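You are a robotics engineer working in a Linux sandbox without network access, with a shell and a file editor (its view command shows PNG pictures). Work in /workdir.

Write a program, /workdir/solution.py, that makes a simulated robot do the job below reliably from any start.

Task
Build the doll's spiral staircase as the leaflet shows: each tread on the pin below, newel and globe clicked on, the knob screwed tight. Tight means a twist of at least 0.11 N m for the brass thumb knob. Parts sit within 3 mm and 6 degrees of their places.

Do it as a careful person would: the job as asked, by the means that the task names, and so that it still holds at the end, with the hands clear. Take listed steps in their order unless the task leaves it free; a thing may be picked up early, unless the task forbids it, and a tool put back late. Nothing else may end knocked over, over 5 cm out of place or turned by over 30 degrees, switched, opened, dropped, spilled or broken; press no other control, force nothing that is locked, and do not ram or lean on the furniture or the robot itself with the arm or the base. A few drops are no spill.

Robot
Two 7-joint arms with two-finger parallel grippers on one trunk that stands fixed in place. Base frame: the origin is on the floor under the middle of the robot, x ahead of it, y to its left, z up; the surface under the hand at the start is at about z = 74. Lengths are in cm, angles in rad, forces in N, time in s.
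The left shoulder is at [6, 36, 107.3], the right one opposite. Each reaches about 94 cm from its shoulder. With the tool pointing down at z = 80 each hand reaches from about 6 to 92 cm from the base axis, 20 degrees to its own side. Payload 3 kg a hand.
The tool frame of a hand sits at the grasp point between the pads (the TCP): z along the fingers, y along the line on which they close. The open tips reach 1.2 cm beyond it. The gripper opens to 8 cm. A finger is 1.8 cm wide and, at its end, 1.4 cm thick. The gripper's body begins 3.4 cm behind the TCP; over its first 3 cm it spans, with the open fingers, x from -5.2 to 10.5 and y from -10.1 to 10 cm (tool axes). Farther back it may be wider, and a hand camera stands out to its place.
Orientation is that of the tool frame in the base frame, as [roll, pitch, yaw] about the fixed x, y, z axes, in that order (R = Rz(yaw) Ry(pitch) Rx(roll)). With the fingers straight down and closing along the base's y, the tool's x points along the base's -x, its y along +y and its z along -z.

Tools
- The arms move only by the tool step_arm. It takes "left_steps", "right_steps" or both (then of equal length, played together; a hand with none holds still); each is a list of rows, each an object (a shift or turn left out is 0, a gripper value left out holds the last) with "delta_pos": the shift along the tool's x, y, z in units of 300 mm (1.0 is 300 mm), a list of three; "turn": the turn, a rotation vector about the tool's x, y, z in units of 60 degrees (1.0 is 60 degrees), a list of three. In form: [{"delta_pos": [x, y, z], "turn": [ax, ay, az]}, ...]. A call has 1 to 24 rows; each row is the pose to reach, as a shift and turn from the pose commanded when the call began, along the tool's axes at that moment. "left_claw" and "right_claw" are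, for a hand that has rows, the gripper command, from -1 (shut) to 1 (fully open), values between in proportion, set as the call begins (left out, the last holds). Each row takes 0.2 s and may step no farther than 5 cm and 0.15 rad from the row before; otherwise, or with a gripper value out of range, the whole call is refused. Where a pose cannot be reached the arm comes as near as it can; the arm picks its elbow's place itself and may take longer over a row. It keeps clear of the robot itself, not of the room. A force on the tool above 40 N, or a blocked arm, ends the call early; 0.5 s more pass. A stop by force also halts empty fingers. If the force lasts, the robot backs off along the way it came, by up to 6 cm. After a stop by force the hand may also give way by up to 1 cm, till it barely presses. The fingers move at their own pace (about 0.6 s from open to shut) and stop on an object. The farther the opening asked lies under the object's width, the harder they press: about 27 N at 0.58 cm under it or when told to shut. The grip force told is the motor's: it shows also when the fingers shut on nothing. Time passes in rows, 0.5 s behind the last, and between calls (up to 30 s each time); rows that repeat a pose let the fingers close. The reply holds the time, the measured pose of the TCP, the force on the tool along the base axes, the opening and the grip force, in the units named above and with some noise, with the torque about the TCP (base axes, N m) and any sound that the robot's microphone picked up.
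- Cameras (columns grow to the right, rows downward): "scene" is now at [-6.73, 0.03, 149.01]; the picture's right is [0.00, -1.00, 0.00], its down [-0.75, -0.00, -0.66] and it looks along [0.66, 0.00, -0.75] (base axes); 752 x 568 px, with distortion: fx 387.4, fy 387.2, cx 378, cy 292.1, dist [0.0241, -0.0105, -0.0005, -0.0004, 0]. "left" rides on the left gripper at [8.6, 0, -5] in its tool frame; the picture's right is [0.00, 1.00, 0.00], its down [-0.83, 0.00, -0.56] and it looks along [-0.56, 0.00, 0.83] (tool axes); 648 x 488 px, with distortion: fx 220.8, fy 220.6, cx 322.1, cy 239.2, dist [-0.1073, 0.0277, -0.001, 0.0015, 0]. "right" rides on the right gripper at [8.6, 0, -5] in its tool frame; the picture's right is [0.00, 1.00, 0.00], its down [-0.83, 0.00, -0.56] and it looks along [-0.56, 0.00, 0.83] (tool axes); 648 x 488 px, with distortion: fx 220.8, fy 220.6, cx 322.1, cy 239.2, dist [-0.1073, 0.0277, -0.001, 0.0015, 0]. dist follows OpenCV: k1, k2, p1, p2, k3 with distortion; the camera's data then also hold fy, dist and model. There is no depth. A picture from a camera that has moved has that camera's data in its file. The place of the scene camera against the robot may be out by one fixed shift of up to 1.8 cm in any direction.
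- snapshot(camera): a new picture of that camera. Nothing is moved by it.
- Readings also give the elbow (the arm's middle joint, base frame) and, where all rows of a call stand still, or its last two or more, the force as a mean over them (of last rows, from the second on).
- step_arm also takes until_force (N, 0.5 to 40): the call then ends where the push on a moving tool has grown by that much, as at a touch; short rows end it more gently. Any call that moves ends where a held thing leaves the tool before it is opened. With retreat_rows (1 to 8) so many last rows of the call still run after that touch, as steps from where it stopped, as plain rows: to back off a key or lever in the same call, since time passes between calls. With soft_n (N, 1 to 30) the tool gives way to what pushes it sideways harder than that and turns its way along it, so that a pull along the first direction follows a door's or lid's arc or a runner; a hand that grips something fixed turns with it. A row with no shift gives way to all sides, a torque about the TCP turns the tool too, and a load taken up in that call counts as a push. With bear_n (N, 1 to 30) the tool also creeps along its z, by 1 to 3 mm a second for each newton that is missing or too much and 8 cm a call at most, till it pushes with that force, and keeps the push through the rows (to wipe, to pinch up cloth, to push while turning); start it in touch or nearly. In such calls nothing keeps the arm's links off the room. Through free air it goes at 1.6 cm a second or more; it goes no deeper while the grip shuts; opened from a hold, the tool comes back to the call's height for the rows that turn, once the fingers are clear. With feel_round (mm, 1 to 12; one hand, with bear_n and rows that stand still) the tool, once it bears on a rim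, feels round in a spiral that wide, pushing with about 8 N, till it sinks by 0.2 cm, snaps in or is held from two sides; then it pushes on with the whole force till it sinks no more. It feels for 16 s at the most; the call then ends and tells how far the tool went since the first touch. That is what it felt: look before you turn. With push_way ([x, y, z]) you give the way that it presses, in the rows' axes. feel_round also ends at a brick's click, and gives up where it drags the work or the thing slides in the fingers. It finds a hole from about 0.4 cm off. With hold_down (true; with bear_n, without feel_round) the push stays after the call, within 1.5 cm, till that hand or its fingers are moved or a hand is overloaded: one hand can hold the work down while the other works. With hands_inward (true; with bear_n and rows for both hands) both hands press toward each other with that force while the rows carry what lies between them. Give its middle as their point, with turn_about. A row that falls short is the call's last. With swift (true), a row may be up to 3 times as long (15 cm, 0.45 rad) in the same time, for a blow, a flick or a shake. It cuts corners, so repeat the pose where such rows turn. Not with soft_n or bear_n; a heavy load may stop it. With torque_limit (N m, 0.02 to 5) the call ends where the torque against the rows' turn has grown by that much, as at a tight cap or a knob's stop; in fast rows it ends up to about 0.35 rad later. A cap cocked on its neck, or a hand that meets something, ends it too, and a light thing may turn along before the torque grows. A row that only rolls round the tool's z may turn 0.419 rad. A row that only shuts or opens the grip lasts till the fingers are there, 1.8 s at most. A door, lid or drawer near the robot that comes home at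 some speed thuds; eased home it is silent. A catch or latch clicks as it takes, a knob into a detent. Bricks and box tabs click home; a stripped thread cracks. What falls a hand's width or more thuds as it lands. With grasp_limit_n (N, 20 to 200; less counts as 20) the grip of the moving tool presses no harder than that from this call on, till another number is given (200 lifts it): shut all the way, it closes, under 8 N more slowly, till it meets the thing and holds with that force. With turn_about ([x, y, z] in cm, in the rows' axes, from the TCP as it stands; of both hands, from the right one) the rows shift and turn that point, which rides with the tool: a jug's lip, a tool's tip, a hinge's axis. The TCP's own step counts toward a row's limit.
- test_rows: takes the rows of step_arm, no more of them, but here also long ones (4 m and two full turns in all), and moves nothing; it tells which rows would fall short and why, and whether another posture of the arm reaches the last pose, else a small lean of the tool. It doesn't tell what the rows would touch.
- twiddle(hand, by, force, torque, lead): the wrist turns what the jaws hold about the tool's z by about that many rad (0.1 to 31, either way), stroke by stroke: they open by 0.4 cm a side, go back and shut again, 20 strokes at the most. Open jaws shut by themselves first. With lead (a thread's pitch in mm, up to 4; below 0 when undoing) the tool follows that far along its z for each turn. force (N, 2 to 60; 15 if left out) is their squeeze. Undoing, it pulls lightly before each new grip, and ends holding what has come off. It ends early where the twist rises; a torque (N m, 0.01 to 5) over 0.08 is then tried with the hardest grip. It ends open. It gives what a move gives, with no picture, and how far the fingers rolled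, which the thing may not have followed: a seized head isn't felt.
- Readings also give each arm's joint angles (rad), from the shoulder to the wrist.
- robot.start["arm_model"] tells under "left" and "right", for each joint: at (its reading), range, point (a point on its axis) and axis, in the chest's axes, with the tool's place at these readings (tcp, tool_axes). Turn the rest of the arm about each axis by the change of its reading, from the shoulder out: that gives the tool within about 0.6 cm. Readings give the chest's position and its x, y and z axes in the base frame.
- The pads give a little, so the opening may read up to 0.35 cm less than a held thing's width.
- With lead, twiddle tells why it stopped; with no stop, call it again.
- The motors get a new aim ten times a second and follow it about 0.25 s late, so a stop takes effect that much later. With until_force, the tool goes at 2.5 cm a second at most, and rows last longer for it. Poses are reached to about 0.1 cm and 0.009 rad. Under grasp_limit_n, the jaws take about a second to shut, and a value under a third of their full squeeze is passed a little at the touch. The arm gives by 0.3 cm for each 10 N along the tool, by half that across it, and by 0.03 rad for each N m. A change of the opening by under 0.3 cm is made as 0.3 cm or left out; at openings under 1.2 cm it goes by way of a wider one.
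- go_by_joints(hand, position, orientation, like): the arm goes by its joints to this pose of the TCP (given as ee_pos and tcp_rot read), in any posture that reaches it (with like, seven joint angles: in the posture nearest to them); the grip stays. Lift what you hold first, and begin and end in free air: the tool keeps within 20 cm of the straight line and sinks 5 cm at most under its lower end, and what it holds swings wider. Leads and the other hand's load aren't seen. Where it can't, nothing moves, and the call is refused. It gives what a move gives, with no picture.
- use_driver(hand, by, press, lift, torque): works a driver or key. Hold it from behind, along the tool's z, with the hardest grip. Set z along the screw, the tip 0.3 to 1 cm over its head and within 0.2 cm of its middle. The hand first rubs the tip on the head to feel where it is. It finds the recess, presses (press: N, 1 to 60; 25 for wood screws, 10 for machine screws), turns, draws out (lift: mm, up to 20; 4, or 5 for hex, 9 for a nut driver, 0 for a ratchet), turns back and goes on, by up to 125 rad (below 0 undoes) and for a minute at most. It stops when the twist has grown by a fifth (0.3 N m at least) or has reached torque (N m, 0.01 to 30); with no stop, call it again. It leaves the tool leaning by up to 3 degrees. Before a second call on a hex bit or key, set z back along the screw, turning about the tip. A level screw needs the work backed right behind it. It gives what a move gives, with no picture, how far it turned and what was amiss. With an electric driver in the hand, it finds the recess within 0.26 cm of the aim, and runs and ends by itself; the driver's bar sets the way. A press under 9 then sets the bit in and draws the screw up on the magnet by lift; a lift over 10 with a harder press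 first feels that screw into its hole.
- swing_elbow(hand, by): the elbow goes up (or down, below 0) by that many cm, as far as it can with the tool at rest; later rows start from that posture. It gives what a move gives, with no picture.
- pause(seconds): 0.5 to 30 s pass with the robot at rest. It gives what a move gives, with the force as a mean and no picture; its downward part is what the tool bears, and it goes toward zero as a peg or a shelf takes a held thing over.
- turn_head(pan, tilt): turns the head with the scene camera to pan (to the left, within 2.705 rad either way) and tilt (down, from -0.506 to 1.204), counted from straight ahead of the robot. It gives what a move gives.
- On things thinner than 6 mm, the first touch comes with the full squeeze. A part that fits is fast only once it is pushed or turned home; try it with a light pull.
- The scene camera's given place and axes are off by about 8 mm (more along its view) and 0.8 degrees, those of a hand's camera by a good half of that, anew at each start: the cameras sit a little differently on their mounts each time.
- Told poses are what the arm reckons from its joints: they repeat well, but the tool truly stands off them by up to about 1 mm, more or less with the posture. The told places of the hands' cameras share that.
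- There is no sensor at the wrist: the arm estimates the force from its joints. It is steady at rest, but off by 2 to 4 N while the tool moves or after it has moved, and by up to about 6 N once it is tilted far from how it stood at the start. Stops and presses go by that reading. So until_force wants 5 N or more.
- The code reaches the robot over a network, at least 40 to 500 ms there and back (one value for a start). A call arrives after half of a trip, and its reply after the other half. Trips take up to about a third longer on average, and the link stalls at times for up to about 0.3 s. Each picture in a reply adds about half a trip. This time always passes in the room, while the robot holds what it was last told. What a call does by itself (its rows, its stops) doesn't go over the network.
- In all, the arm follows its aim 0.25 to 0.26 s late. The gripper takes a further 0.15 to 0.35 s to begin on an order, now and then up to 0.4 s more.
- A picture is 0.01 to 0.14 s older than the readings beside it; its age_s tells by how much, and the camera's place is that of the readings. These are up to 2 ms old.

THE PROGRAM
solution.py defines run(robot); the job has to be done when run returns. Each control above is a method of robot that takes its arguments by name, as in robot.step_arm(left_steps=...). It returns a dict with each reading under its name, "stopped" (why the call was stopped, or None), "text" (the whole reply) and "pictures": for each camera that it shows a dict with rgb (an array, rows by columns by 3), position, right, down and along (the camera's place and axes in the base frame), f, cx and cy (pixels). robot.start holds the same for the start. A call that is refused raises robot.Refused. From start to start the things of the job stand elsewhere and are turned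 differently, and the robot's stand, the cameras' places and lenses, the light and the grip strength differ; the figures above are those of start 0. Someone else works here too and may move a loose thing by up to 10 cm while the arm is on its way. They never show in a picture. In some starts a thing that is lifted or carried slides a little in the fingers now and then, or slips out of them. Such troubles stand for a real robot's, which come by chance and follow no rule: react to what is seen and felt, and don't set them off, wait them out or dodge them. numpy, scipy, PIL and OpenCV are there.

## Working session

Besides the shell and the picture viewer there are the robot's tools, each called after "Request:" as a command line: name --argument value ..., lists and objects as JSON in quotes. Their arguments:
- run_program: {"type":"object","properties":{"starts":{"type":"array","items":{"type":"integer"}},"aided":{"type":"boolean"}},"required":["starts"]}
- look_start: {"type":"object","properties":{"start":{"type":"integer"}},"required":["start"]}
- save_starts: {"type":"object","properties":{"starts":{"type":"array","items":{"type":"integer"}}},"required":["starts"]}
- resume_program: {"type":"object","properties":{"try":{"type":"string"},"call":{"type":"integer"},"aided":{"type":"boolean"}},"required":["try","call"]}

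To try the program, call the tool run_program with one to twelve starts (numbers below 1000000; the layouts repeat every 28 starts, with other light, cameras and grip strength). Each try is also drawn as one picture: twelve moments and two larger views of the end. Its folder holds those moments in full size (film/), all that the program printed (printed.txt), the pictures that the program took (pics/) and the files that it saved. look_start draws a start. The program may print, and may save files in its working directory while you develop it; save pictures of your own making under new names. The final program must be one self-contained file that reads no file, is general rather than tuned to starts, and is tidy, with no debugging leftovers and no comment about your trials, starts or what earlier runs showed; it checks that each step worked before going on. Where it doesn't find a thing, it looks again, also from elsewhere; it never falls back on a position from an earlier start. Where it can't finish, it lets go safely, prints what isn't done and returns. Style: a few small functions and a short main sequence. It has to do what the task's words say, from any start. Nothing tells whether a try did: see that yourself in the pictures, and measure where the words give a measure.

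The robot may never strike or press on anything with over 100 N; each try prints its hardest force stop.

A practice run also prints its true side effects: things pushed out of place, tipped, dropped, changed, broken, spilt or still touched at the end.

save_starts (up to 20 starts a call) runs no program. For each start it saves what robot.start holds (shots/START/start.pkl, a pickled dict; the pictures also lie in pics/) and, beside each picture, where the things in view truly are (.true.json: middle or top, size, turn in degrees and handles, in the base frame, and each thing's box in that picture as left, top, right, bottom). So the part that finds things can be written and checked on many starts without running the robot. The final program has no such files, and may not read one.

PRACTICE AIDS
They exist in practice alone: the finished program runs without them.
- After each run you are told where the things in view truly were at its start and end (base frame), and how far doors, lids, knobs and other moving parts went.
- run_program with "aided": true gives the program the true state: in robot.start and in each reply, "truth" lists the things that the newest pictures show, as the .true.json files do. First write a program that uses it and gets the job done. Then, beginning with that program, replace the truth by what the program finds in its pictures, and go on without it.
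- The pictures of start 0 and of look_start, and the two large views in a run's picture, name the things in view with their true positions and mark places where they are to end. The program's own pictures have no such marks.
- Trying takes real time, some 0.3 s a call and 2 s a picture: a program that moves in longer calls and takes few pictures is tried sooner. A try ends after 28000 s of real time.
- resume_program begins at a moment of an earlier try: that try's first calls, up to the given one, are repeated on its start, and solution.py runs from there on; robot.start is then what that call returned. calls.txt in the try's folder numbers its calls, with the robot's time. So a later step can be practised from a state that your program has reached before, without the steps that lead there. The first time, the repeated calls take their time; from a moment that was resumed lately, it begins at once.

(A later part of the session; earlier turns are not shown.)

Request:
run_program --starts '[63,40,48,42,59,51,58,53]'

```text
start 63: the program ran to its end; ended at 1714 s after 774 calls; force stops 0; side effects: none; picture: runs/031_start63/film.png
truly, at the start (base frame, cm): stair tread middle [58.0, 27.2, 78.7], turned -129.0 degrees; stair tread middle [59.1, -18.1, 78.7], turned 154.0 degrees; stair tread middle [69.9, 43.2, 78.2], turned -5.0 degrees; stair tread middle [62.1, -34.1, 78.7], turned 90.0 degrees; stair tread middle [69.2, 20.9, 78.7], turned -105.0 degrees; stair tread middle [69.2, -16.7, 78.7], turned -105.0 degrees; stair tread middle [55.0, 37.9, 78.7], turned 132.0 degrees; stair tread middle [69.2, -28.4, 78.7], turned -105.0 degrees; stair tread middle [80.2, 18.3, 78.7], turned 33.0 degrees; stair tread middle [79.0,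 -16.7, 78.7], turned -105.0 degrees; stair tread middle [82.6, 36.0, 78.7], turned 150.0 degrees; wide landing middle [78.7, -28.8, 78.7], turned 174.0 degrees; wooden collar middle [64.7, 34.6, 75.9], turned 14.0 degrees; tiny bay topiary middle [54.4, 4.6, 77.4], turned -116.0 degrees; brass thumb knob middle [58.5, 19.3, 76.2], turned -28.0 degrees; newel post middle [58.8, 1.4, 78.4], turned -90.0 degrees
truly, at the end (base frame, cm): stair tread middle [79.8, 1.7, 87.9], turned -29.0 degrees; stair tread middle [73.1, 0.5, 80.1], turned 180.0 degrees; stair tread middle [77.8, -1.2, 84.7], turned -89.0 degrees; stair tread middle [74.3, -0.9, 81.6], turned -149.0 degrees; stair tread middle [79.2, 0.0, 86.3], turned -58.0 degrees; stair tread middle [76.6, 5.6, 92.7], turned 59.0 degrees; stair tread middle [76.0, -1.5, 83.2], turned -119.0 degrees; stair tread middle [74.9, 5.3, 94.3], turned 88.0 degrees; stair tread middle [78.3, 4.9, 91.1], turned 30.0 degrees; stair tread middle [73.4, 4.2, 96.0], turned 117.0 degrees; stair tread middle [79.5, 3.5, 89.5], turned 0.0 degrees; wide landing middle [72.0, 1.5, 97.6], turned 147.0 degrees; wooden collar middle [76.2, 2.0, 96.6], turned -125.0 degrees; tiny bay topiary middle [82.5, 9.7, 78.8], turned -85.0 degrees; brass thumb knob middle [76.2, 2.0, 99.0], turned -30.0 degrees; newel post middle [67.7, 4.6, 79.8], turned -79.0 degrees
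] [76.25  1.97 99.68] 3.78
   FELT 765 ['fingers rolled: 13.003', 'strokes: 6'] [76.31  2.09 99.39] 3.78
   STOP 767 twiddle the twist at the wrist rose to the torque asked for
   FELT 767 ['fingers rolled: 10.332', 'strokes: 6'] [76.25  1.99 99.24] 3.78
[123] c770 screw_tight knob at [76.28  2.02 97.89] [ -0.   0. 150.] d [-0.01  0.01  0.03] [-0.  0. -0.] q 0.65
The staircase stands and its knob is tight.



............................................................................................................................................................................................................................................................................................................................................................................................................................................................................................................................................................................................................................................................................................................................................................................................................................................................................................................................................................................................................................................................................................................................................................................................................................................................................................................................................................................................................................................................................................................................................................
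SUMMARY t 1714.2 calls 774 | c111 the globe is not where it should be | c221 the right arm fell short on its way (out of reach) | c437 refused go_by_joints | c439 refused go_by_joints | c441 refused go_by_joints | c442 refused go_by_joints | c443 refused go_by_joints | c444 refused go_by_joints | c445 refused go_by_joints | c446 refused go_by_joints | c447 refused go_by_joints | c448 refused go_by_joints | c510 refused go_by_joints | c511 refused go_by_joints | c512 refused go_by_joints | c513 refused go_by_joints | c515 refused go_by_joints | c515 no clear way for the right arm

start 40: the program ran to its end; ended at 1906 s after 911 calls; force stops 0; side effects: none; picture: runs/031_start40/film.png
truly, at the start (base frame, cm): stair tread middle [56.2, 10.9, 78.7], turned 175.0 degrees; stair tread middle [59.4, -26.7, 78.7], turned -105.0 degrees; stair tread middle [57.2, 23.7, 78.7], turned 139.0 degrees; stair tread middle [62.3, -36.7, 78.7], turned 89.0 degrees; stair tread middle [69.2, 10.9, 78.7], turned -105.0 degrees; stair tread middle [69.2, -26.7, 78.7], turned -105.0 degrees; stair tread middle [67.8, 21.8, 78.7], turned 66.0 degrees; stair tread middle [81.7, -38.7, 78.7], turned -10.0 degrees; stair tread middle [55.9, -1.8, 78.7], turned 22.0 degrees; stair tread middle [76.6, -29.7, 78.7], turned -95.0 degrees; stair tread middle [86.6, 25.2, 78.7], turned -171.0 degrees; wide landing middle [81.2, -48.6, 78.5], turned 71.0 degrees; wooden collar middle [63.1, 3.6, 75.9], turned -121.0 degrees; tiny bay topiary middle [61.4, -46.8, 77.4], turned -155.0 degrees; brass thumb knob middle [62.8, -12.1, 76.2], turned 1.0 degrees; newel post middle [58.8, -8.6, 78.4], turned -90.0 degrees
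truly, at the end (base frame, cm): stair tread middle [77.6, -11.2, 84.7], turned -89.0 degrees; stair tread middle [74.5, -4.7, 94.4], turned 89.0 degrees; stair tread middle [79.6, -8.3, 87.9], turned -29.0 degrees; stair tread middle [76.4, -4.4, 92.8], turned 60.0 degrees; stair tread middle [75.8, -11.6, 83.1], turned -120.0 degrees; stair tread middle [79.2, -6.5, 89.5], turned 0.0 degrees; stair tread middle [79.0, -10.0, 86.3], turned -59.0 degrees; stair tread middle [74.1, -11.0, 81.6], turned -150.0 degrees; stair tread middle [72.8, -9.5, 80.1], turned -180.0 degrees; stair tread middle [78.1, -5.1, 91.2], turned 30.0 degrees; stair tread middle [98.1, 31.6, 77.8], turned 15.0 degrees; wide landing middle [81.2, -48.6, 78.5], turned 71.0 degrees; wooden collar middle [63.1, 3.6, 75.9], turned -121.0 degrees; tiny bay topiary middle [82.1, -0.2, 78.8], turned -162.0 degrees; brass thumb knob middle [62.8, -12.1, 76.2], turned 1.0 degrees; newel post middle [67.5, -5.5, 79.8], turned -78.0 degrees
he tread
the fingers cannot get at the tread; looking again
   SWING 907 off [-0.01  0.    0.01 -0.   -0.01 -0.    0.01] q2 0.64 dt 1.9
STOCK c908 lacks [] col[63.2, 3.6, 76.0] kno[62.9, -12.1, 76.3] lan[81.2, -48.6, 78.5]L9 tre[98.2, 31.7, 77.8]
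   TROUBLE c908 the fingers cannot get at the tread
the fingers cannot get at the tread; looking again
   TROUBLE c908 the tread could not be put in its place
Not done: the tread could not be put in its place. The knob is not tight; not in place: {'landing': 1, 'tread': 1, 'knob': 1, 'collar': 1}



............................................................................................................................................................................................................................................................................................................................................................................................................................................................................................................................................................................................................................................................................................................................................................................................................................................................................................................................................................................................................................................................................................................................................................................................................................................................................................................................................................................................................................................................................................................................................................
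SUMMARY t 1906.4 calls 911 | c326 the tread is not where it should be | c513 refused go_by_joints | c673 the tread has slipped out of the fingers | c712 the fingers cannot get at the tread | c751 the fingers cannot get at the tread | c790 the fingers cannot get at the tread | c830 the fingers cannot get at the tread | c869 the fingers cannot get at the tread | c908 the fingers cannot get at the tread | c908 the tread could not be put in its place

start 48: the program ran to its end; ended at 1070 s after 599 calls; force stops 0; side effects: none; picture: runs/031_start48/film.png
truly, at the start (base frame, cm): stair tread middle [55.1, -0.2, 78.7], turned 176.0 degrees; stair tread middle [55.8, -33.8, 78.7], turned 59.0 degrees; stair tread middle [55.0, 13.5, 78.7], turned -97.0 degrees; stair tread middle [55.6, -46.9, 78.7], turned 93.0 degrees; stair tread middle [67.3, 8.2, 78.7], turned 86.0 degrees; stair tread middle [69.2, -31.7, 78.7], turned -105.0 degrees; stair tread middle [70.6, 17.9, 78.7], turned -4.0 degrees; stair tread middle [62.6, -46.2, 78.7], turned -95.0 degrees; stair tread middle [79.0, 5.9, 78.7], turned -105.0 degrees; stair tread middle [79.9, -30.2, 78.7], turned 135.0 degrees; stair tread middle [85.0, 18.3, 78.7], turned -68.0 degrees; wide landing middle [79.4, -46.8, 78.7], turned -117.0 degrees; wooden collar middle [63.7, -22.0, 75.9], turned -115.0 degrees; tiny bay topiary middle [62.9, -0.2, 77.4], turned 25.0 degrees; brass thumb knob middle [58.3, -6.0, 76.2], turned -79.0 degrees; newel post middle [58.8, -13.6, 78.4], turned -90.0 degrees
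truly, at the end (base frame, cm): stair tread middle [55.2, -0.3, 78.7], turned 176.0 degrees; stair tread middle [55.9, -33.9, 78.7], turned 59.0 degrees; stair tread middle [55.1, 13.5, 78.7], turned -97.0 degrees; stair tread middle [55.7, -47.0, 78.7], turned 93.0 degrees; stair tread middle [67.4, 8.2, 78.7], turned 86.0 degrees; stair tread middle [69.3, -31.7, 78.7], turned -105.0 degrees; stair tread middle [70.7, 17.9, 78.7], turned -4.0 degrees; stair tread middle [62.7, -46.2, 78.7], turned -95.0 degrees; stair tread middle [79.1, 5.9, 78.7], turned -105.0 degrees; stair tread middle [80.0, -30.2, 78.7], turned 135.0 degrees; stair tread middle [85.1, 18.2, 78.7], turned -68.0 degrees; wide landing middle [79.5, -46.9, 78.7], turned -117.0 degrees; wooden collar middle [63.8, -22.0, 75.9], turned -115.0 degrees; tiny bay topiary middle [88.1, -15.9, 75.2], turned -5.0 degrees; brass thumb knob middle [58.4, -6.0, 76.2], turned -79.0 degrees; newel post middle [58.9, -13.6, 78.4], turned -90.0 degrees
, 78.7] tre[85.1, 18.3, 78.7] tre[79.1, 6.0, 78.7] tre[55.0, 13.6, 78.7] tre[80.0, -30.2, 78.7] tre[55.2, -0.2, 78.7] tre[55.7, -47.0, 78.7] tre[62.7, -46.1, 78.7] glo[54.4, -7.5, 75.9]
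   TROUBLE c596 the fingers cannot get at the topiary
the fingers cannot get at the topiary; looking again
   TROUBLE c596 the topiary could not be put in its place
Not done: the topiary could not be put in its place. The knob is not tight; not in place: {'landing': 1, 'tread': 11, 'topiary': 1, 'newel': 1, 'knob': 1, 'globe': 1, 'collar': 1}



............................................................................................................................................................................................................................................................................................................................................................................................................................................................................................................................................................................................................................................................................................................................................................................................................................................................................................................................................................................................................................................................................................................................................................................................................................................................................................................................................................................................................................................................................................................................................................
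SUMMARY t 1069.6 calls 599 | c113 the topiary does not go down into its place | c235 the topiary does not go down into its place | c354 the topiary does not go down into its place | c476 the topiary does not go down into its place | c481 the topiary has slipped out of the fingers | c518 the fingers cannot get at the topiary | c556 the fingers cannot get at the topiary | c596 the fingers cannot get at the topiary | c596 the topiary could not be put in its place

start 42: the program ran to its end; ended at 1499 s after 684 calls; force stops 0; side effects: none; picture: runs/031_start42/film.png
truly, at the start (base frame, cm): stair tread middle [59.4, 15.9, 78.7], turned -105.0 degrees; stair tread middle [58.1, -13.8, 78.7], turned 159.0 degrees; stair tread middle [57.5, 26.7, 78.7], turned 3.0 degrees; stair tread middle [62.0, -38.7, 78.7], turned -112.0 degrees; stair tread middle [87.9, 29.3, 78.3], turned -82.0 degrees; stair tread middle [69.1, -22.5, 78.7], turned -120.0 degrees; stair tread middle [66.8, 38.3, 78.1], turned -14.0 degrees; stair tread middle [73.4, -32.7, 78.7], turned -167.0 degrees; stair tread middle [79.0, 15.9, 78.7], turned -105.0 degrees; stair tread middle [79.2, -21.3, 78.7], turned -165.0 degrees; stair tread middle [77.9, 31.6, 78.7], turned -65.0 degrees; wide landing middle [83.5, -42.3, 78.7], turned 176.0 degrees; wooden collar middle [55.1, 3.6, 75.9], turned -19.0 degrees; tiny bay topiary middle [63.1, 5.5, 77.4], turned -2.0 degrees; brass thumb knob middle [52.7, 11.8, 75.6], turned -92.0 degrees; newel post middle [58.8, -3.6, 78.4], turned -90.0 degrees
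truly, at the end (base frame, cm): stair tread middle [59.9, 17.7, 78.7], turned 1.0 degrees; stair tread middle [58.1, -13.8, 78.7], turned 159.0 degrees; stair tread middle [57.5, 26.7, 78.7], turned 3.0 degrees; stair tread middle [62.0, -38.7, 78.7], turned -112.0 degrees; stair tread middle [87.9, 29.3, 78.3], turned -82.0 degrees; stair tread middle [69.1, -22.4, 78.7], turned -120.0 degrees; stair tread middle [66.8, 38.3, 78.1], turned -14.0 degrees; stair tread middle [73.4, -32.7, 78.7], turned -167.0 degrees; stair tread middle [79.0, 15.9, 78.7], turned -105.0 degrees; stair tread middle [79.2, -21.3, 78.7], turned -165.0 degrees; stair tread middle [77.9, 31.6, 78.7], turned -65.0 degrees; wide landing middle [83.5, -42.3, 78.7], turned 175.0 degrees; wooden collar middle [69.4, 24.0, 75.9], turned -47.0 degrees; tiny bay topiary middle [81.5, 4.7, 78.8], turned -170.0 degrees; brass thumb knob middle [58.6, 8.0, 76.1], turned -35.0 degrees; newel post middle [67.1, -1.1, 79.8], turned -108.0 degrees
1.18 -4.02 74.91] [-0.  -0.   0.8] d [-0.04 -0.01 -0.03] [-0. -0.  0.] q 0.30
[57] c681 refit globe at [61.18 -4.03 74.88] [ 0.  -0.   0.8] d [-0.   -0.   -0.03] [ 0. -0.  0.] q 0.26
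   TROUBLE c681 the globe is not where it should be
the globe is not where it should be; looking again
   TROUBLE c681 the globe could not be put in its place
Not done: the globe could not be put in its place. The knob is not tight; not in place: {'landing': 1, 'tread': 11, 'knob': 1, 'globe': 1, 'collar': 1}



............................................................................................................................................................................................................................................................................................................................................................................................................................................................................................................................................................................................................................................................................................................................................................................................................................................................................................................................................................................................................................................................................................................................................................................................................................................................................................................................................................................................................................................................................................................................................................
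SUMMARY t 1498.5 calls 684 | c57 the topiary has slipped out of the fingers | c184 the fingers cannot get at the topiary | c313 the globe is not where it should be | c391 the globe does not click on | c402 the globe is not where it should be | c465 the knob is not where it should be | c535 the knob is not where it should be | c582 the globe is not where it should be | c633 the globe is not where it should be | c681 the globe is not where it should be | c681 the globe could not be put in its place

start 59: the program ran to its end; ended at 1448 s after 653 calls; force stops 0; side effects: none; picture: runs/031_start59/film.png
truly, at the start (base frame, cm): stair tread middle [36.5, 18.0, 78.7], turned -87.0 degrees; stair tread middle [39.4, -11.7, 78.7], turned -105.0 degrees; stair tread middle [38.4, 41.2, 78.7], turned 5.0 degrees; stair tread middle [39.4, -23.4, 78.7], turned -105.0 degrees; stair tread middle [49.3, 22.0, 78.7], turned 5.0 degrees; stair tread middle [50.7, -13.0, 78.7], turned 77.0 degrees; stair tread middle [50.9, 42.3, 78.7], turned -113.0 degrees; stair tread middle [49.2, -23.4, 78.7], turned -105.0 degrees; stair tread middle [60.0, 23.1, 78.7], turned 99.0 degrees; stair tread middle [60.6, -8.9, 78.7], turned 117.0 degrees; stair tread middle [59.8, 43.6, 78.7], turned -98.0 degrees; wide landing middle [65.6, -26.7, 78.7], turned 98.0 degrees; wooden collar middle [34.7, 2.9, 75.9], turned 172.0 degrees; tiny bay topiary middle [32.9, -21.0, 76.5], turned 148.0 degrees; brass thumb knob middle [42.9, 15.6, 76.2], turned 55.0 degrees; newel post middle [38.8, 6.4, 78.4], turned -90.0 degrees
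truly, at the end (base frame, cm): stair tread middle [36.5, 17.9, 78.7], turned -87.0 degrees; stair tread middle [39.5, -11.7, 78.7], turned -105.0 degrees; stair tread middle [38.4, 41.2, 78.7], turned 5.0 degrees; stair tread middle [39.5, -23.4, 78.7], turned -105.0 degrees; stair tread middle [49.3, 22.0, 78.7], turned 5.0 degrees; stair tread middle [50.8, -13.1, 78.7], turned 77.0 degrees; stair tread middle [50.9, 42.3, 78.7], turned -113.0 degrees; stair tread middle [49.3, -23.4, 78.7], turned -105.0 degrees; stair tread middle [60.0, 23.0, 78.7], turned 99.0 degrees; stair tread middle [60.7, -8.9, 78.7], turned 117.0 degrees; stair tread middle [59.9, 43.6, 78.7], turned -98.0 degrees; wide landing middle [65.6, -26.7, 78.7], turned 98.0 degrees; wooden collar middle [34.7, 2.9, 75.9], turned 172.0 degrees; tiny bay topiary middle [61.9, 14.5, 78.8], turned -31.0 degrees; brass thumb knob middle [42.9, 15.6, 76.2], turned 55.0 degrees; newel post middle [47.4, 8.8, 79.8], turned -3.0 degrees
5.97, -0.1, -0.5, -164.8] g 1.75
   TROUBLE c640 the globe does not click on
the globe does not click on; looking again
   TROUBLE c640 the globe could not be put in its place
Not done: the globe could not be put in its place. The knob is not tight; not in place: {'landing': 1, 'tread': 11, 'knob': 1, 'globe': 1, 'collar': 1}
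[66] c645 hold globe d [-0.01  0.03 -0.03] [-0. -0.  0.] q 0.32 w [-11.01, 24.0, 0.64, 0.3, -0.1, -90.1] g 1.75
   STOP 646 step_arm stopped in row 15 (right
[67] c651 refit globe at [44.56 31.07 74.98] [  0.  -0. -90.] d [ 0.1   0.08 -0.02] [ 0. -0.  0.] q 0.31



............................................................................................................................................................................................................................................................................................................................................................................................................................................................................................................................................................................................................................................................................................................................................................................................................................................................................................................................................................................................................................................................................................................................................................................................................................................................................................................................................................................................................................................................................................................................................................
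SUMMARY t 1447.5 calls 653 | c139 the globe does not click on | c222 the globe does not click on | c236 the globe is not where it should be | c305 the globe does not click on | c385 the globe does not click on | c399 the globe is not where it should be | c474 the globe does not click on | c561 the globe does not click on | c640 the globe does not click on | c640 the globe could not be put in its place

start 51: the program ran to its end; ended at 1724 s after 805 calls; force stops 0; side effects: none; picture: runs/031_start51/film.png
truly, at the start (base frame, cm): stair tread middle [33.7, 21.6, 78.7], turned 45.0 degrees; stair tread middle [35.2, -14.1, 78.7], turned 74.0 degrees; stair tread middle [43.9, 43.0, 78.3], turned 12.0 degrees; stair tread middle [40.4, -33.4, 78.7], turned 98.0 degrees; stair tread middle [46.2, 20.4, 78.7], turned -80.0 degrees; stair tread middle [45.9, -16.0, 78.7], turned -108.0 degrees; stair tread middle [51.9, 32.8, 78.7], turned 20.0 degrees; stair tread middle [49.2, -28.4, 78.7], turned -105.0 degrees; stair tread middle [61.5, 21.6, 78.7], turned 125.0 degrees; stair tread middle [61.3, -13.7, 78.7], turned 9.0 degrees; stair tread middle [62.8, 37.4, 78.7], turned -148.0 degrees; wide landing middle [63.1, -30.0, 78.7], turned 27.0 degrees; wooden collar middle [35.2, -1.9, 75.9], turned -77.0 degrees; tiny bay topiary middle [43.2, 6.1, 77.4], turned -57.0 degrees; brass thumb knob middle [36.1, 38.4, 76.2], turned 63.0 degrees; newel post middle [38.8, 1.4, 78.4], turned -90.0 degrees
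truly, at the end (base frame, cm): stair tread middle [57.6, -1.3, 84.7], turned -88.0 degrees; stair tread middle [54.0, -1.0, 81.6], turned -149.0 degrees; stair tread middle [55.8, -1.7, 83.2], turned -119.0 degrees; stair tread middle [59.5, 1.6, 87.9], turned -29.0 degrees; stair tread middle [59.2, 3.4, 89.5], turned 0.0 degrees; stair tread middle [52.9, 0.4, 80.1], turned -180.0 degrees; stair tread middle [54.6, 5.2, 94.3], turned 88.0 degrees; stair tread middle [56.4, 5.4, 92.7], turned 59.0 degrees; stair tread middle [53.2, 4.1, 96.0], turned 118.0 degrees; stair tread middle [58.1, 4.8, 91.1], turned 30.0 degrees; stair tread middle [59.0, -0.1, 86.3], turned -58.0 degrees; wide landing middle [51.8, 1.3, 97.6], turned 148.0 degrees; wooden collar middle [56.0, 1.9, 96.6], turned -128.0 degrees; tiny bay topiary middle [62.1, 9.8, 78.8], turned -61.0 degrees; brass thumb knob middle [56.0, 1.9, 99.0], turned -60.0 degrees; newel post middle [47.4, 4.3, 79.8], turned -30.0 degrees
035', 'strokes: 2'] [55.98  1.95 99.48] 3.83
[182] c791 screw_tight knob at [56.19  1.98 98.19] [ 0.  0. 30.] d [-0.   -0.    0.08] [-0. -0. -0.] q 0.14
   TROUBLE c791 the knob is not screwed down tight
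the knob is not screwed down tight; trying again
   STOP 797 twiddle the twist at the wrist rose to the torque asked for
   FELT 797 ['fingers rolled: 0.035', 'strokes: 2'] [55.97  1.98 99.55] 3.83
[183] c800 screw_tight knob at [56.19  1.98 98.23] [ 0.  0. 30.] d [-0.   -0.    0.05] [-0.  0.  0.] q 0.15
   TROUBLE c800 the knob is not screwed down tight
the knob is not screwed down tight; trying again
   TROUBLE c802 the knob could not be screwed tight
Not done: the knob could not be screwed tight. The knob is not tight; not in place: {}



............................................................................................................................................................................................................................................................................................................................................................................................................................................................................................................................................................................................................................................................................................................................................................................................................................................................................................................................................................................................................................................................................................................................................................................................................................................................................................................................................................................................................................................................................................................................................................
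SUMMARY t 1723.5 calls 805 | c612 the landing does not go down into its place | c782 the knob is not screwed down tight | c791 the knob is not screwed down tight | c800 the knob is not screwed down tight | c802 the knob could not be screwed tight

start 58: the program ran to its end; ended at 1254 s after 616 calls; force stops 0; side effects: none; picture: runs/031_start58/film.png
truly, at the start (base frame, cm): stair tread middle [49.7, 21.6, 78.7], turned -177.0 degrees; stair tread middle [49.1, -8.6, 78.7], turned -108.0 degrees; stair tread middle [52.8, 41.0, 78.7], turned -78.0 degrees; stair tread middle [45.9, -31.9, 78.7], turned -178.0 degrees; stair tread middle [60.1, 21.3, 78.7], turned 91.0 degrees; stair tread middle [59.0, -15.4, 78.7], turned 105.0 degrees; stair tread middle [60.9, 39.0, 78.7], turned -88.0 degrees; stair tread middle [56.9, -29.4, 78.7], turned -36.0 degrees; stair tread middle [70.3, 21.1, 78.7], turned 11.0 degrees; stair tread middle [46.6, -19.7, 78.7], turned -159.0 degrees; stair tread middle [73.0, 37.2, 78.7], turned 44.0 degrees; wide landing middle [74.2, -28.6, 78.7], turned 84.0 degrees; wooden collar middle [50.5, 10.0, 75.9], turned 141.0 degrees; tiny bay topiary middle [66.4, -29.1, 77.4], turned -39.0 degrees; brass thumb knob middle [60.2, 30.1, 76.2], turned 35.0 degrees; newel post middle [48.8, 1.4, 78.4], turned -90.0 degrees
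truly, at the end (base frame, cm): stair tread middle [50.2, 22.2, 78.7], turned -177.0 degrees; stair tread middle [49.4, -7.9, 78.7], turned -109.0 degrees; stair tread middle [53.3, 41.6, 78.7], turned -78.0 degrees; stair tread middle [46.1, -31.2, 78.7], turned -178.0 degrees; stair tread middle [60.6, 21.9, 78.7], turned 91.0 degrees; stair tread middle [59.2, -14.8, 78.7], turned 104.0 degrees; stair tread middle [61.5, 39.6, 78.7], turned -89.0 degrees; stair tread middle [57.0, -28.8, 78.7], turned -37.0 degrees; stair tread middle [70.7, 21.6, 78.7], turned 11.0 degrees; stair tread middle [46.8, -19.0, 78.7], turned -159.0 degrees; stair tread middle [73.5, 37.7, 78.7], turned 44.0 degrees; wide landing middle [74.4, -28.1, 78.7], turned 84.0 degrees; wooden collar middle [50.9, 10.7, 75.9], turned 140.0 degrees; tiny bay topiary middle [72.4, 10.0, 78.8], turned -13.0 degrees; brass thumb knob middle [60.7, 30.7, 76.2], turned 35.0 degrees; newel post middle [57.8, 4.4, 79.8], turned -87.0 degrees
 74.92] [ 0.  -0.  -0.3] d [0.03 0.03 0.02] [ 0. -0. -0.] q 0.36
[52] c612 refit globe at [50.35  1.92 74.93] [ 0.  -0.  -0.3] d [0.01 0.01 0.  ] [-0.  0.  0.] q 0.30
   TROUBLE c612 the globe is not where it should be
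the globe is not where it should be; looking again
   TROUBLE c612 the globe could not be put in its place
Not done: the globe could not be put in its place. The knob is not tight; not in place: {'landing': 1, 'tread': 11, 'knob': 1, 'globe': 1, 'collar': 1}
   SWING 615 off [-0.01  0.    0.01  0.   -0.   -0.   -0.  ] q2 0.25 dt 2.0



............................................................................................................................................................................................................................................................................................................................................................................................................................................................................................................................................................................................................................................................................................................................................................................................................................................................................................................................................................................................................................................................................................................................................................................................................................................................................................................................................................................................................................................................................................................................................................
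SUMMARY t 1253.8 calls 616 | c156 the globe does not click on | c237 the globe does not show in the fingers | c249 the globe is not where it should be | c309 the globe does not come up freely | c396 the globe does not click on | c474 the globe does not come up freely | c485 the globe is not where it should be | c543 the globe does not come up freely | c612 the globe is not where it should be | c612 the globe could not be put in its place

start 53: the program ran to its end; ended at 770 s after 346 calls; force stops 0; side effects: none; picture: runs/031_start53/film.png
truly, at the start (base frame, cm): stair tread middle [64.4, 8.0, 78.7], turned 115.0 degrees; stair tread middle [54.3, -31.3, 78.7], turned 161.0 degrees; stair tread middle [55.5, 21.2, 78.7], turned -39.0 degrees; stair tread middle [53.1, -41.5, 78.7], turned 100.0 degrees; stair tread middle [66.7, 18.7, 78.7], turned 84.0 degrees; stair tread middle [64.2, -26.7, 78.7], turned -105.0 degrees; stair tread middle [59.8, 32.7, 78.3], turned 11.0 degrees; stair tread middle [64.2, -38.4, 78.7], turned -105.0 degrees; stair tread middle [75.4, 7.3, 78.7], turned -174.0 degrees; stair tread middle [74.5, -32.6, 78.7], turned 160.0 degrees; stair tread middle [79.8, 25.8, 78.7], turned 91.0 degrees; wide landing middle [74.8, -44.0, 78.7], turned -75.0 degrees; wooden collar middle [55.6, -22.5, 75.9], turned 86.0 degrees; tiny bay topiary middle [47.5, -1.4, 76.5], turned -41.0 degrees; brass thumb knob middle [57.3, 4.3, 76.2], turned -16.0 degrees; newel post middle [53.8, -8.6, 78.4], turned -90.0 degrees
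truly, at the end (base frame, cm): stair tread middle [64.4, 8.0, 78.7], turned 115.0 degrees; stair tread middle [54.3, -31.3, 78.7], turned 161.0 degrees; stair tread middle [55.5, 21.2, 78.7], turned -39.0 degrees; stair tread middle [53.1, -41.5, 78.7], turned 100.0 degrees; stair tread middle [66.7, 18.7, 78.7], turned 84.0 degrees; stair tread middle [64.2, -26.7, 78.7], turned -105.0 degrees; stair tread middle [59.8, 32.7, 78.3], turned 11.0 degrees; stair tread middle [64.2, -38.4, 78.7], turned -105.0 degrees; stair tread middle [75.4, 7.3, 78.7], turned -174.0 degrees; stair tread middle [74.5, -32.6, 78.7], turned 160.0 degrees; stair tread middle [79.8, 25.8, 78.7], turned 91.0 degrees; wide landing middle [74.8, -44.0, 78.7], turned -75.0 degrees; wooden collar middle [55.6, -22.5, 75.9], turned 86.0 degrees; tiny bay topiary middle [47.5, -1.4, 76.5], turned -41.0 degrees; brass thumb knob middle [57.3, 4.3, 76.2], turned -16.0 degrees; newel post middle [54.9, -8.0, 78.4], turned -81.0 degrees
n row 15 (left 
[60] c325 refit newel at [55.01 -2.05 75.03] [ -0.  -0. 135.] d [ 0.04 -0.04  0.08] [-0. -0.  0.] q 0.78
PLAN c325 topiary z0.0 STOPOVER newel left waist 0 score 1.60 from [55. -2. 75.] lean 0 (14s)
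[61] c330 refit newel at [55.02 -2.06 75.01] [ -0.  -0. 135.] d [ 0.01 -0.01 -0.02] [ 0. -0.  0.] q 0.82
[62] c332 refit newel at [55.01 -2.06 75.  ] [ -0.  -0. 135.] d [-0.01 -0.01 -0.01] [0. 0. 0.] q 0.79
[63] c337 hold newel d [0.01 0.01 0.01] [-0.1 -0.   0. ] q 0.61 w [-15.5, 0.0, 0.59, 0.0, -0.1, 134.9] g 1.09
   STOP 338 step_arm stopped in row 16 (left 
[64] c343 refit newel at [54.92 -7.99 75.03] [ -0.   0. 135.] d [-0.05  0.01  0.08] [-0.  0.  0.] q 0.78
   TROUBLE c343 the topiary could not be put in its place
Not done: the topiary could not be put in its place. The knob is not tight; not in place: {'landing': 1, 'tread': 11, 'topiary': 1, 'newel': 1, 'knob': 1, 'globe': 1, 'collar': 1}



............................................................................................................................................................................................................................................................................................................................................................................................................................................................................................................................................................................................................................................................................................................................................................................................................................................................................................................................................................................................................................................................................................................................................................................................................................................................................................................................................................................................................................................................................................................................................................
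SUMMARY t 770.1 calls 346 | c343 the topiary could not be put in its place
```

```bash
cd /workdir; grep -v "^\[" runs/031_start53/printed.txt | grep -v SWING | cut -c1-330 | head -30; echo; grep -h "REFUSED" runs/031_start*/printed.txt | cut -c1-300
```

```text
STOCK c48 lacks [] new[53.8, -8.6, 78.5] top[47.5, -1.4, 76.6] kno[57.3, 4.3, 76.2] col[55.6, -22.5, 76.0] tre[64.4, 8.0, 78.7] tre[64.3, -38.3, 78.7] tre[55.5, 21.2, 78.7] tre[64.3, -26.6, 78.7] tre[66.7, 18.6, 78.7] tre[54.3, -31.3, 78.7] tre[53.2, -41.5, 78.7] tre[74.5, -32.6, 78.7] tre[59.8, 32.7, 78.4]L15 lan[74.8, -43.9, 7
STATE call 49 time 95.6
floor [70.47  -8.009 76.355] -0.01033455505695332
PLAN c49 topiary z0.0 STOPOVER newel left waist 0 score 1.60 from [53.8 -8.6 75. ] lean 0 (22s)
   STOP 63 step_arm stopped in row 15 (left 
PLAN c68 topiary z0.0 STOPOVER newel left waist 0 score 1.60 from [55. -2. 75.] lean 0 (12s)
   STOP 81 step_arm stopped in row 15 (left 
PLAN c86 topiary z0.0 STOPOVER newel left waist 0 score 1.60 from [55. -8. 75.] lean 0 (14s)
   STOP 99 step_arm stopped in row 14 (left 
PLAN c104 topiary z0.0 STOPOVER newel left waist 0 score 1.60 from [54.9 -2.1 75. ] lean 0 (13s)
   STOP 117 step_arm stopped in row 14 (left 
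PLAN c122 topiary z0.0 STOPOVER newel left waist 0 score 1.60 from [55. -8. 75.] lean 0 (13s)
   STOP 135 step_arm stopped in row 14 (left 
PLAN c140 topiary z0.0 STOPOVER newel left waist 0 score 1.60 from [55.  -2.1 75. ] lean 0 (14s)
   STOP 153 step_arm stopped in row 15 (left 
PLAN c158 topiary z0.0 STOPOVER newel left waist 0 score 1.60 from [54.9 -8.  75. ] lean 0 (13s)
   STOP 171 step_arm stopped in row 14 (left 
PLAN c176 topiary z0.0 STOPOVER newel left waist 0 score 1.60 from [55. -2. 75.] lean 0 (19s)
PLAN c194 topiary z0.0 STOPOVER newel left waist 0 score 1.60 from [54.9 -8.  75. ] lean 0 (8s)
   STOP 207 step_arm stopped in row 16 (left 
PLAN c212 topiary z0.0 STOPOVER newel left waist 0 score 1.60 from [55. -2. 75.] lean 0 (13s)
   STOP 225 step_arm stopped in row 17 (left 
PLAN c230 topiary z0.0 STOPOVER newel left waist 0 score 1.60 from [55. -8. 75.] lean 0 (42s)
   STOP 243 step_arm stopped in row 14 (left 
PLAN c248 topiary z0.0 STOPOVER newel left waist 0 score 1.60 from [55. -2. 75.] lean 0 (34s)
   STOP 261 step_arm stopped in row 16 (left 
PLAN c266 topiary z0.0 STOPOVER newel left waist 0 score 1.60 from [54.9 -8.  75. ] lean 0 (13s)
   STOP 279 step_arm stopped in row 15 (left 
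PLAN c284 topiary z0.0 STOPOVER newel left waist 0 score 1.60 from [55. -2. 75.] lean 0 (14s)
   STOP 297 step_arm stopped in row 14 (left 

   REFUSED 513 go_by_joints it found no way there; nothing moved
   REFUSED 437 go_by_joints it found no way there; nothing moved
   REFUSED 439 go_by_joints it found no way there; nothing moved
   REFUSED 441 go_by_joints it found no way there; nothing moved
   REFUSED 442 go_by_joints it found no way there; nothing moved
   REFUSED 443 go_by_joints it found no way there; nothing moved
   REFUSED 444 go_by_joints it found no way there; nothing moved
   REFUSED 445 go_by_joints it found no way there; nothing moved
   REFUSED 446 go_by_joints it found no way there; nothing moved
   REFUSED 447 go_by_joints it found no way there; nothing moved
   REFUSED 448 go_by_joints it found no way there; nothing moved
   REFUSED 510 go_by_joints it found no way there; nothing moved
   REFUSED 511 go_by_joints it found no way there; nothing moved
   REFUSED 512 go_by_joints it found no way there; nothing moved
   REFUSED 513 go_by_joints it found no way there; nothing moved
   REFUSED 515 go_by_joints it found no way there; nothing moved
```

```bash
cd /workdir; sed -n '/PLAN.*newel/,/TROUBLE c222/p' runs/031_start59/printed.txt | cut -c1-250 | head -70
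```

```text
PLAN c72 newel z0.0 left waist 0 score 2.53 from [38.8  6.4 75. ] lean 0 (2s)
[7] c77 refit newel at [38.84  6.4  75.04] [0.  0.  0.9] d [0.02 0.01 0.03] [ 0.  0. -0.] q 0.70
[8] c79 refit newel at [38.84  6.4  75.05] [0.  0.  0.9] d [ 0.   -0.    0.01] [ 0. -0. -0.] q 0.67
[9] c87 hold newel d [-0.02  0.03  0.04] [0.2 0.1 0. ] q 0.37 w [-9.77, 0.48, 1.7, -0.2, 0.2, 134.8] g 1.1
[10] c87 look_at_guide pin at [47.74  9.58 76.4 ] [ 0.  0. -0.] d [ 0.01 -0.01  0.  ] [ 0.  0. -0.] q 0.61
   STOP 90 step_arm stopped in row 11 (left 
[11] c91 hold newel d [-0.02 -0.01  0.03] [-0.   0.9 -0. ] q 0.36 w [-7.68, 2.56, 0.16, 0.9, 0.7, 135.1] g 1.1
   SOUND 93 ['heard: snap']
STATE call 99 time 205.7
PLAN c99 globe z6.3 right waist 0 score 1.51 from [43.7  6.8 75. ] lean 0 (3s)
[12] c106 refit globe at [43.7   6.81 74.95] [ 0.   0.  -0.4] d [-0.01  0.02 -0.  ] [ 0.  0. -0.] q 0.38
[13] c108 refit globe at [43.7   6.81 74.96] [ 0.   0.  -0.4] d [ 0.   -0.    0.01] [ 0.  0. -0.] q 0.37
[14] c115 hold globe d [0.   0.04 0.04] [-0.  0. -0.] q 0.48 w [-6.97, -0.3, 7.74, -0.0, 0.1, -165.1] g 1.54
[15] c115 look_at_guide newel at [47.76  9.6  76.39] [ 0.  0. -0.] d [ 0.02  0.02 -0.01] [0. 0. 0.] q 0.39
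   FELT 119 ['the right tool went since the first touch: [0.05, -0.37, -0.04]'] [47.8   9.28 84.27] 1.54
[16] c120 hold globe d [ 0.   -0.   -0.03] [ 0.  0. -0.] q 0.38 w [-7.61, 2.32, 6.36, 0.8, -0.3, -164.5] g 1.54
   FELT 121 ['the right tool went since the first touch: [-0.15, 0.43, -0.03]'] [47.62  9.72 84.24] 1.54
[17] c122 hold globe d [ 0.   -0.   -0.05] [ 0.  0. -0.] q 0.40 w [-7.79, 2.71, 6.38, -1.0, -0.2, -167.2] g 1.54
[18] c124 hold globe d [0.   0.01 0.01] [ 0.  0. -0.] q 0.55 w [-7.82, 3.02, 7.13, -0.5, -0.2, -167.1] g 1.54
   STOP 126 step_arm stopped in row 11 (right
   FELT 127 ['the right tool went since the first touch: [0.06, -0.44, -0.03]'] [47.75  9.15 84.23] 1.52
[19] c128 hold globe d [ 0.   -0.02 -0.04] [ 0.  0. -0.] q 0.40 w [-7.66, 2.16, 6.39, 0.4, 0.1, -165.0] g 1.52
   FELT 129 ['the right tool went since the first touch: [-0.55, -0.02, -0.05]'] [47.18  9.11 84.15] 1.5
[20] c130 hold globe d [ 0.    0.01 -0.07] [ 0. -0.  0.] q 0.37 w [-8.22, 2.1, 6.38, -1.0, -0.7, -165.7] g 1.5
[21] c132 hold globe d [0.   0.02 0.01] [ 0.  0. -0.] q 0.46 w [-8.69, 2.19, 7.06, -1.2, -0.2, -165.5] g 1.5
   STOP 134 step_arm stopped in row 9 (right 
   STOP 135 step_arm stopped in row 2 (right hand): it sank and bears again, or is held from two sides; the commanded pose is now the measured one
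   FELT 135 ['the right tool went since the first touch: [0.45, 0.36, -0.61]'] [48.21 10.04 83.79] 1.52
[22] c136 hold globe d [-0.   -0.01  0.02] [ 0. -0. -0.] q 0.47 w [-7.23, 3.02, 5.99, -2.0, 0.7, -164.1] g 1.52
   TROUBLE c139 the globe does not click on
the globe does not click on; looking again
[23] c146 hold globe d [ 0.    0.01 -0.02] [0. 0. 0.] q 0.49 w [-11.01, 23.95, 0.53, 0.0, -0.0, -0.1] g 1.52
[24] c152 refit globe at [44.62 31.05 74.98] [-0. -0.  0.] d [ 0.16  0.07 -0.01] [-0. -0.  0.] q 0.38
STOCK c191 lacks [] kno[42.9, 15.6, 76.3] col[34.7, 2.9, 76.0] tre[49.3, -23.3, 78.7] tre[50.8, -13.1, 78.7] tre[49.3, 22.0, 78.7] tre[39.5, -11.6, 78.7] tre[60.7, -8.9, 78.7] tre[39.4, -23.4, 78.7] tre[38.4, 41.2, 78.7] tre[60.0, 23.0, 78.7] tre[36.
PLAN c191 globe z6.3 left waist 0 score 1.73 from [44.6 31.1 75. ] lean 0 (3s)
   SWING 194 off [-0.02 -0.    0.02  0.01 -0.01 -0.01  0.01] q2 0.16 dt 2.2
   SWING 195 off [-0.1  -0.    0.1  -0.   -0.01  0.    0.01] q2 0.04 dt 2.1
   SWING 196 off [-0.13  0.    0.14 -0.    0.01  0.   -0.01] q2 -0.05 dt 2.1
   SWING 200 off [-0.07 -0.    0.07 -0.    0.01  0.   -0.01] q2 -0.05 dt 2.5
   SWING 201 off [-0.14 -0.    0.15  0.    0.03  0.   -0.03] q2 -0.05 dt 2.4
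   SWING 202 off [-0.22 -0.    0.23 -0.    0.03  0.01 -0.02] q2 -0.05 dt 2.4
   SWING 203 off [-0.08  0.    0.08  0.    0.01 -0.01 -0.01] q2 -0.05 dt 2.7
[25] c205 refit globe at [44.72 31.07 74.97] [-0.  -0.  -0.4] d [0.08 0.   0.01] [-0.  0.  0.] q 0.36
[26] c207 refit globe at [44.72 31.06 74.98] [-0.  -0.  -0.4] d [ 0.   -0.    0.01] [-0.  0.  0.] q 0.32
[27] c214 hold globe d [ 0.    0.03 -0.02] [-0. -0.  0.] q 0.61 w [-6.99, -0.3, 7.73, 0.1, -0.1, -164.8] g 1.52
[28] c214 look_at_guide newel at [47.73  9.33 76.4 ] [-0.  0. -0.] d [-0.   -0.25  0.  ] [-0.  0. -0.] q 0.12
   STOP 217 step_arm stopped in row 8 (left h
   STOP 218 step_arm stopped in row 2 (left hand): it sank and bears again, or is held from two sides; the commanded pose is now the measured one
   FELT 218 ['the left tool went since the first touch: [0.67, 0.36, -1.07]'] [48.49  9.97 83.86] 1.54
[29] c219 hold globe d [ 0.    0.03 -0.25] [ 0. -0. -0.] q 0.43 w [-7.02, 2.97, 5.94, -1.6, 0.6, -165.6] g 1.54
   TROUBLE c222 the globe does not click on
```

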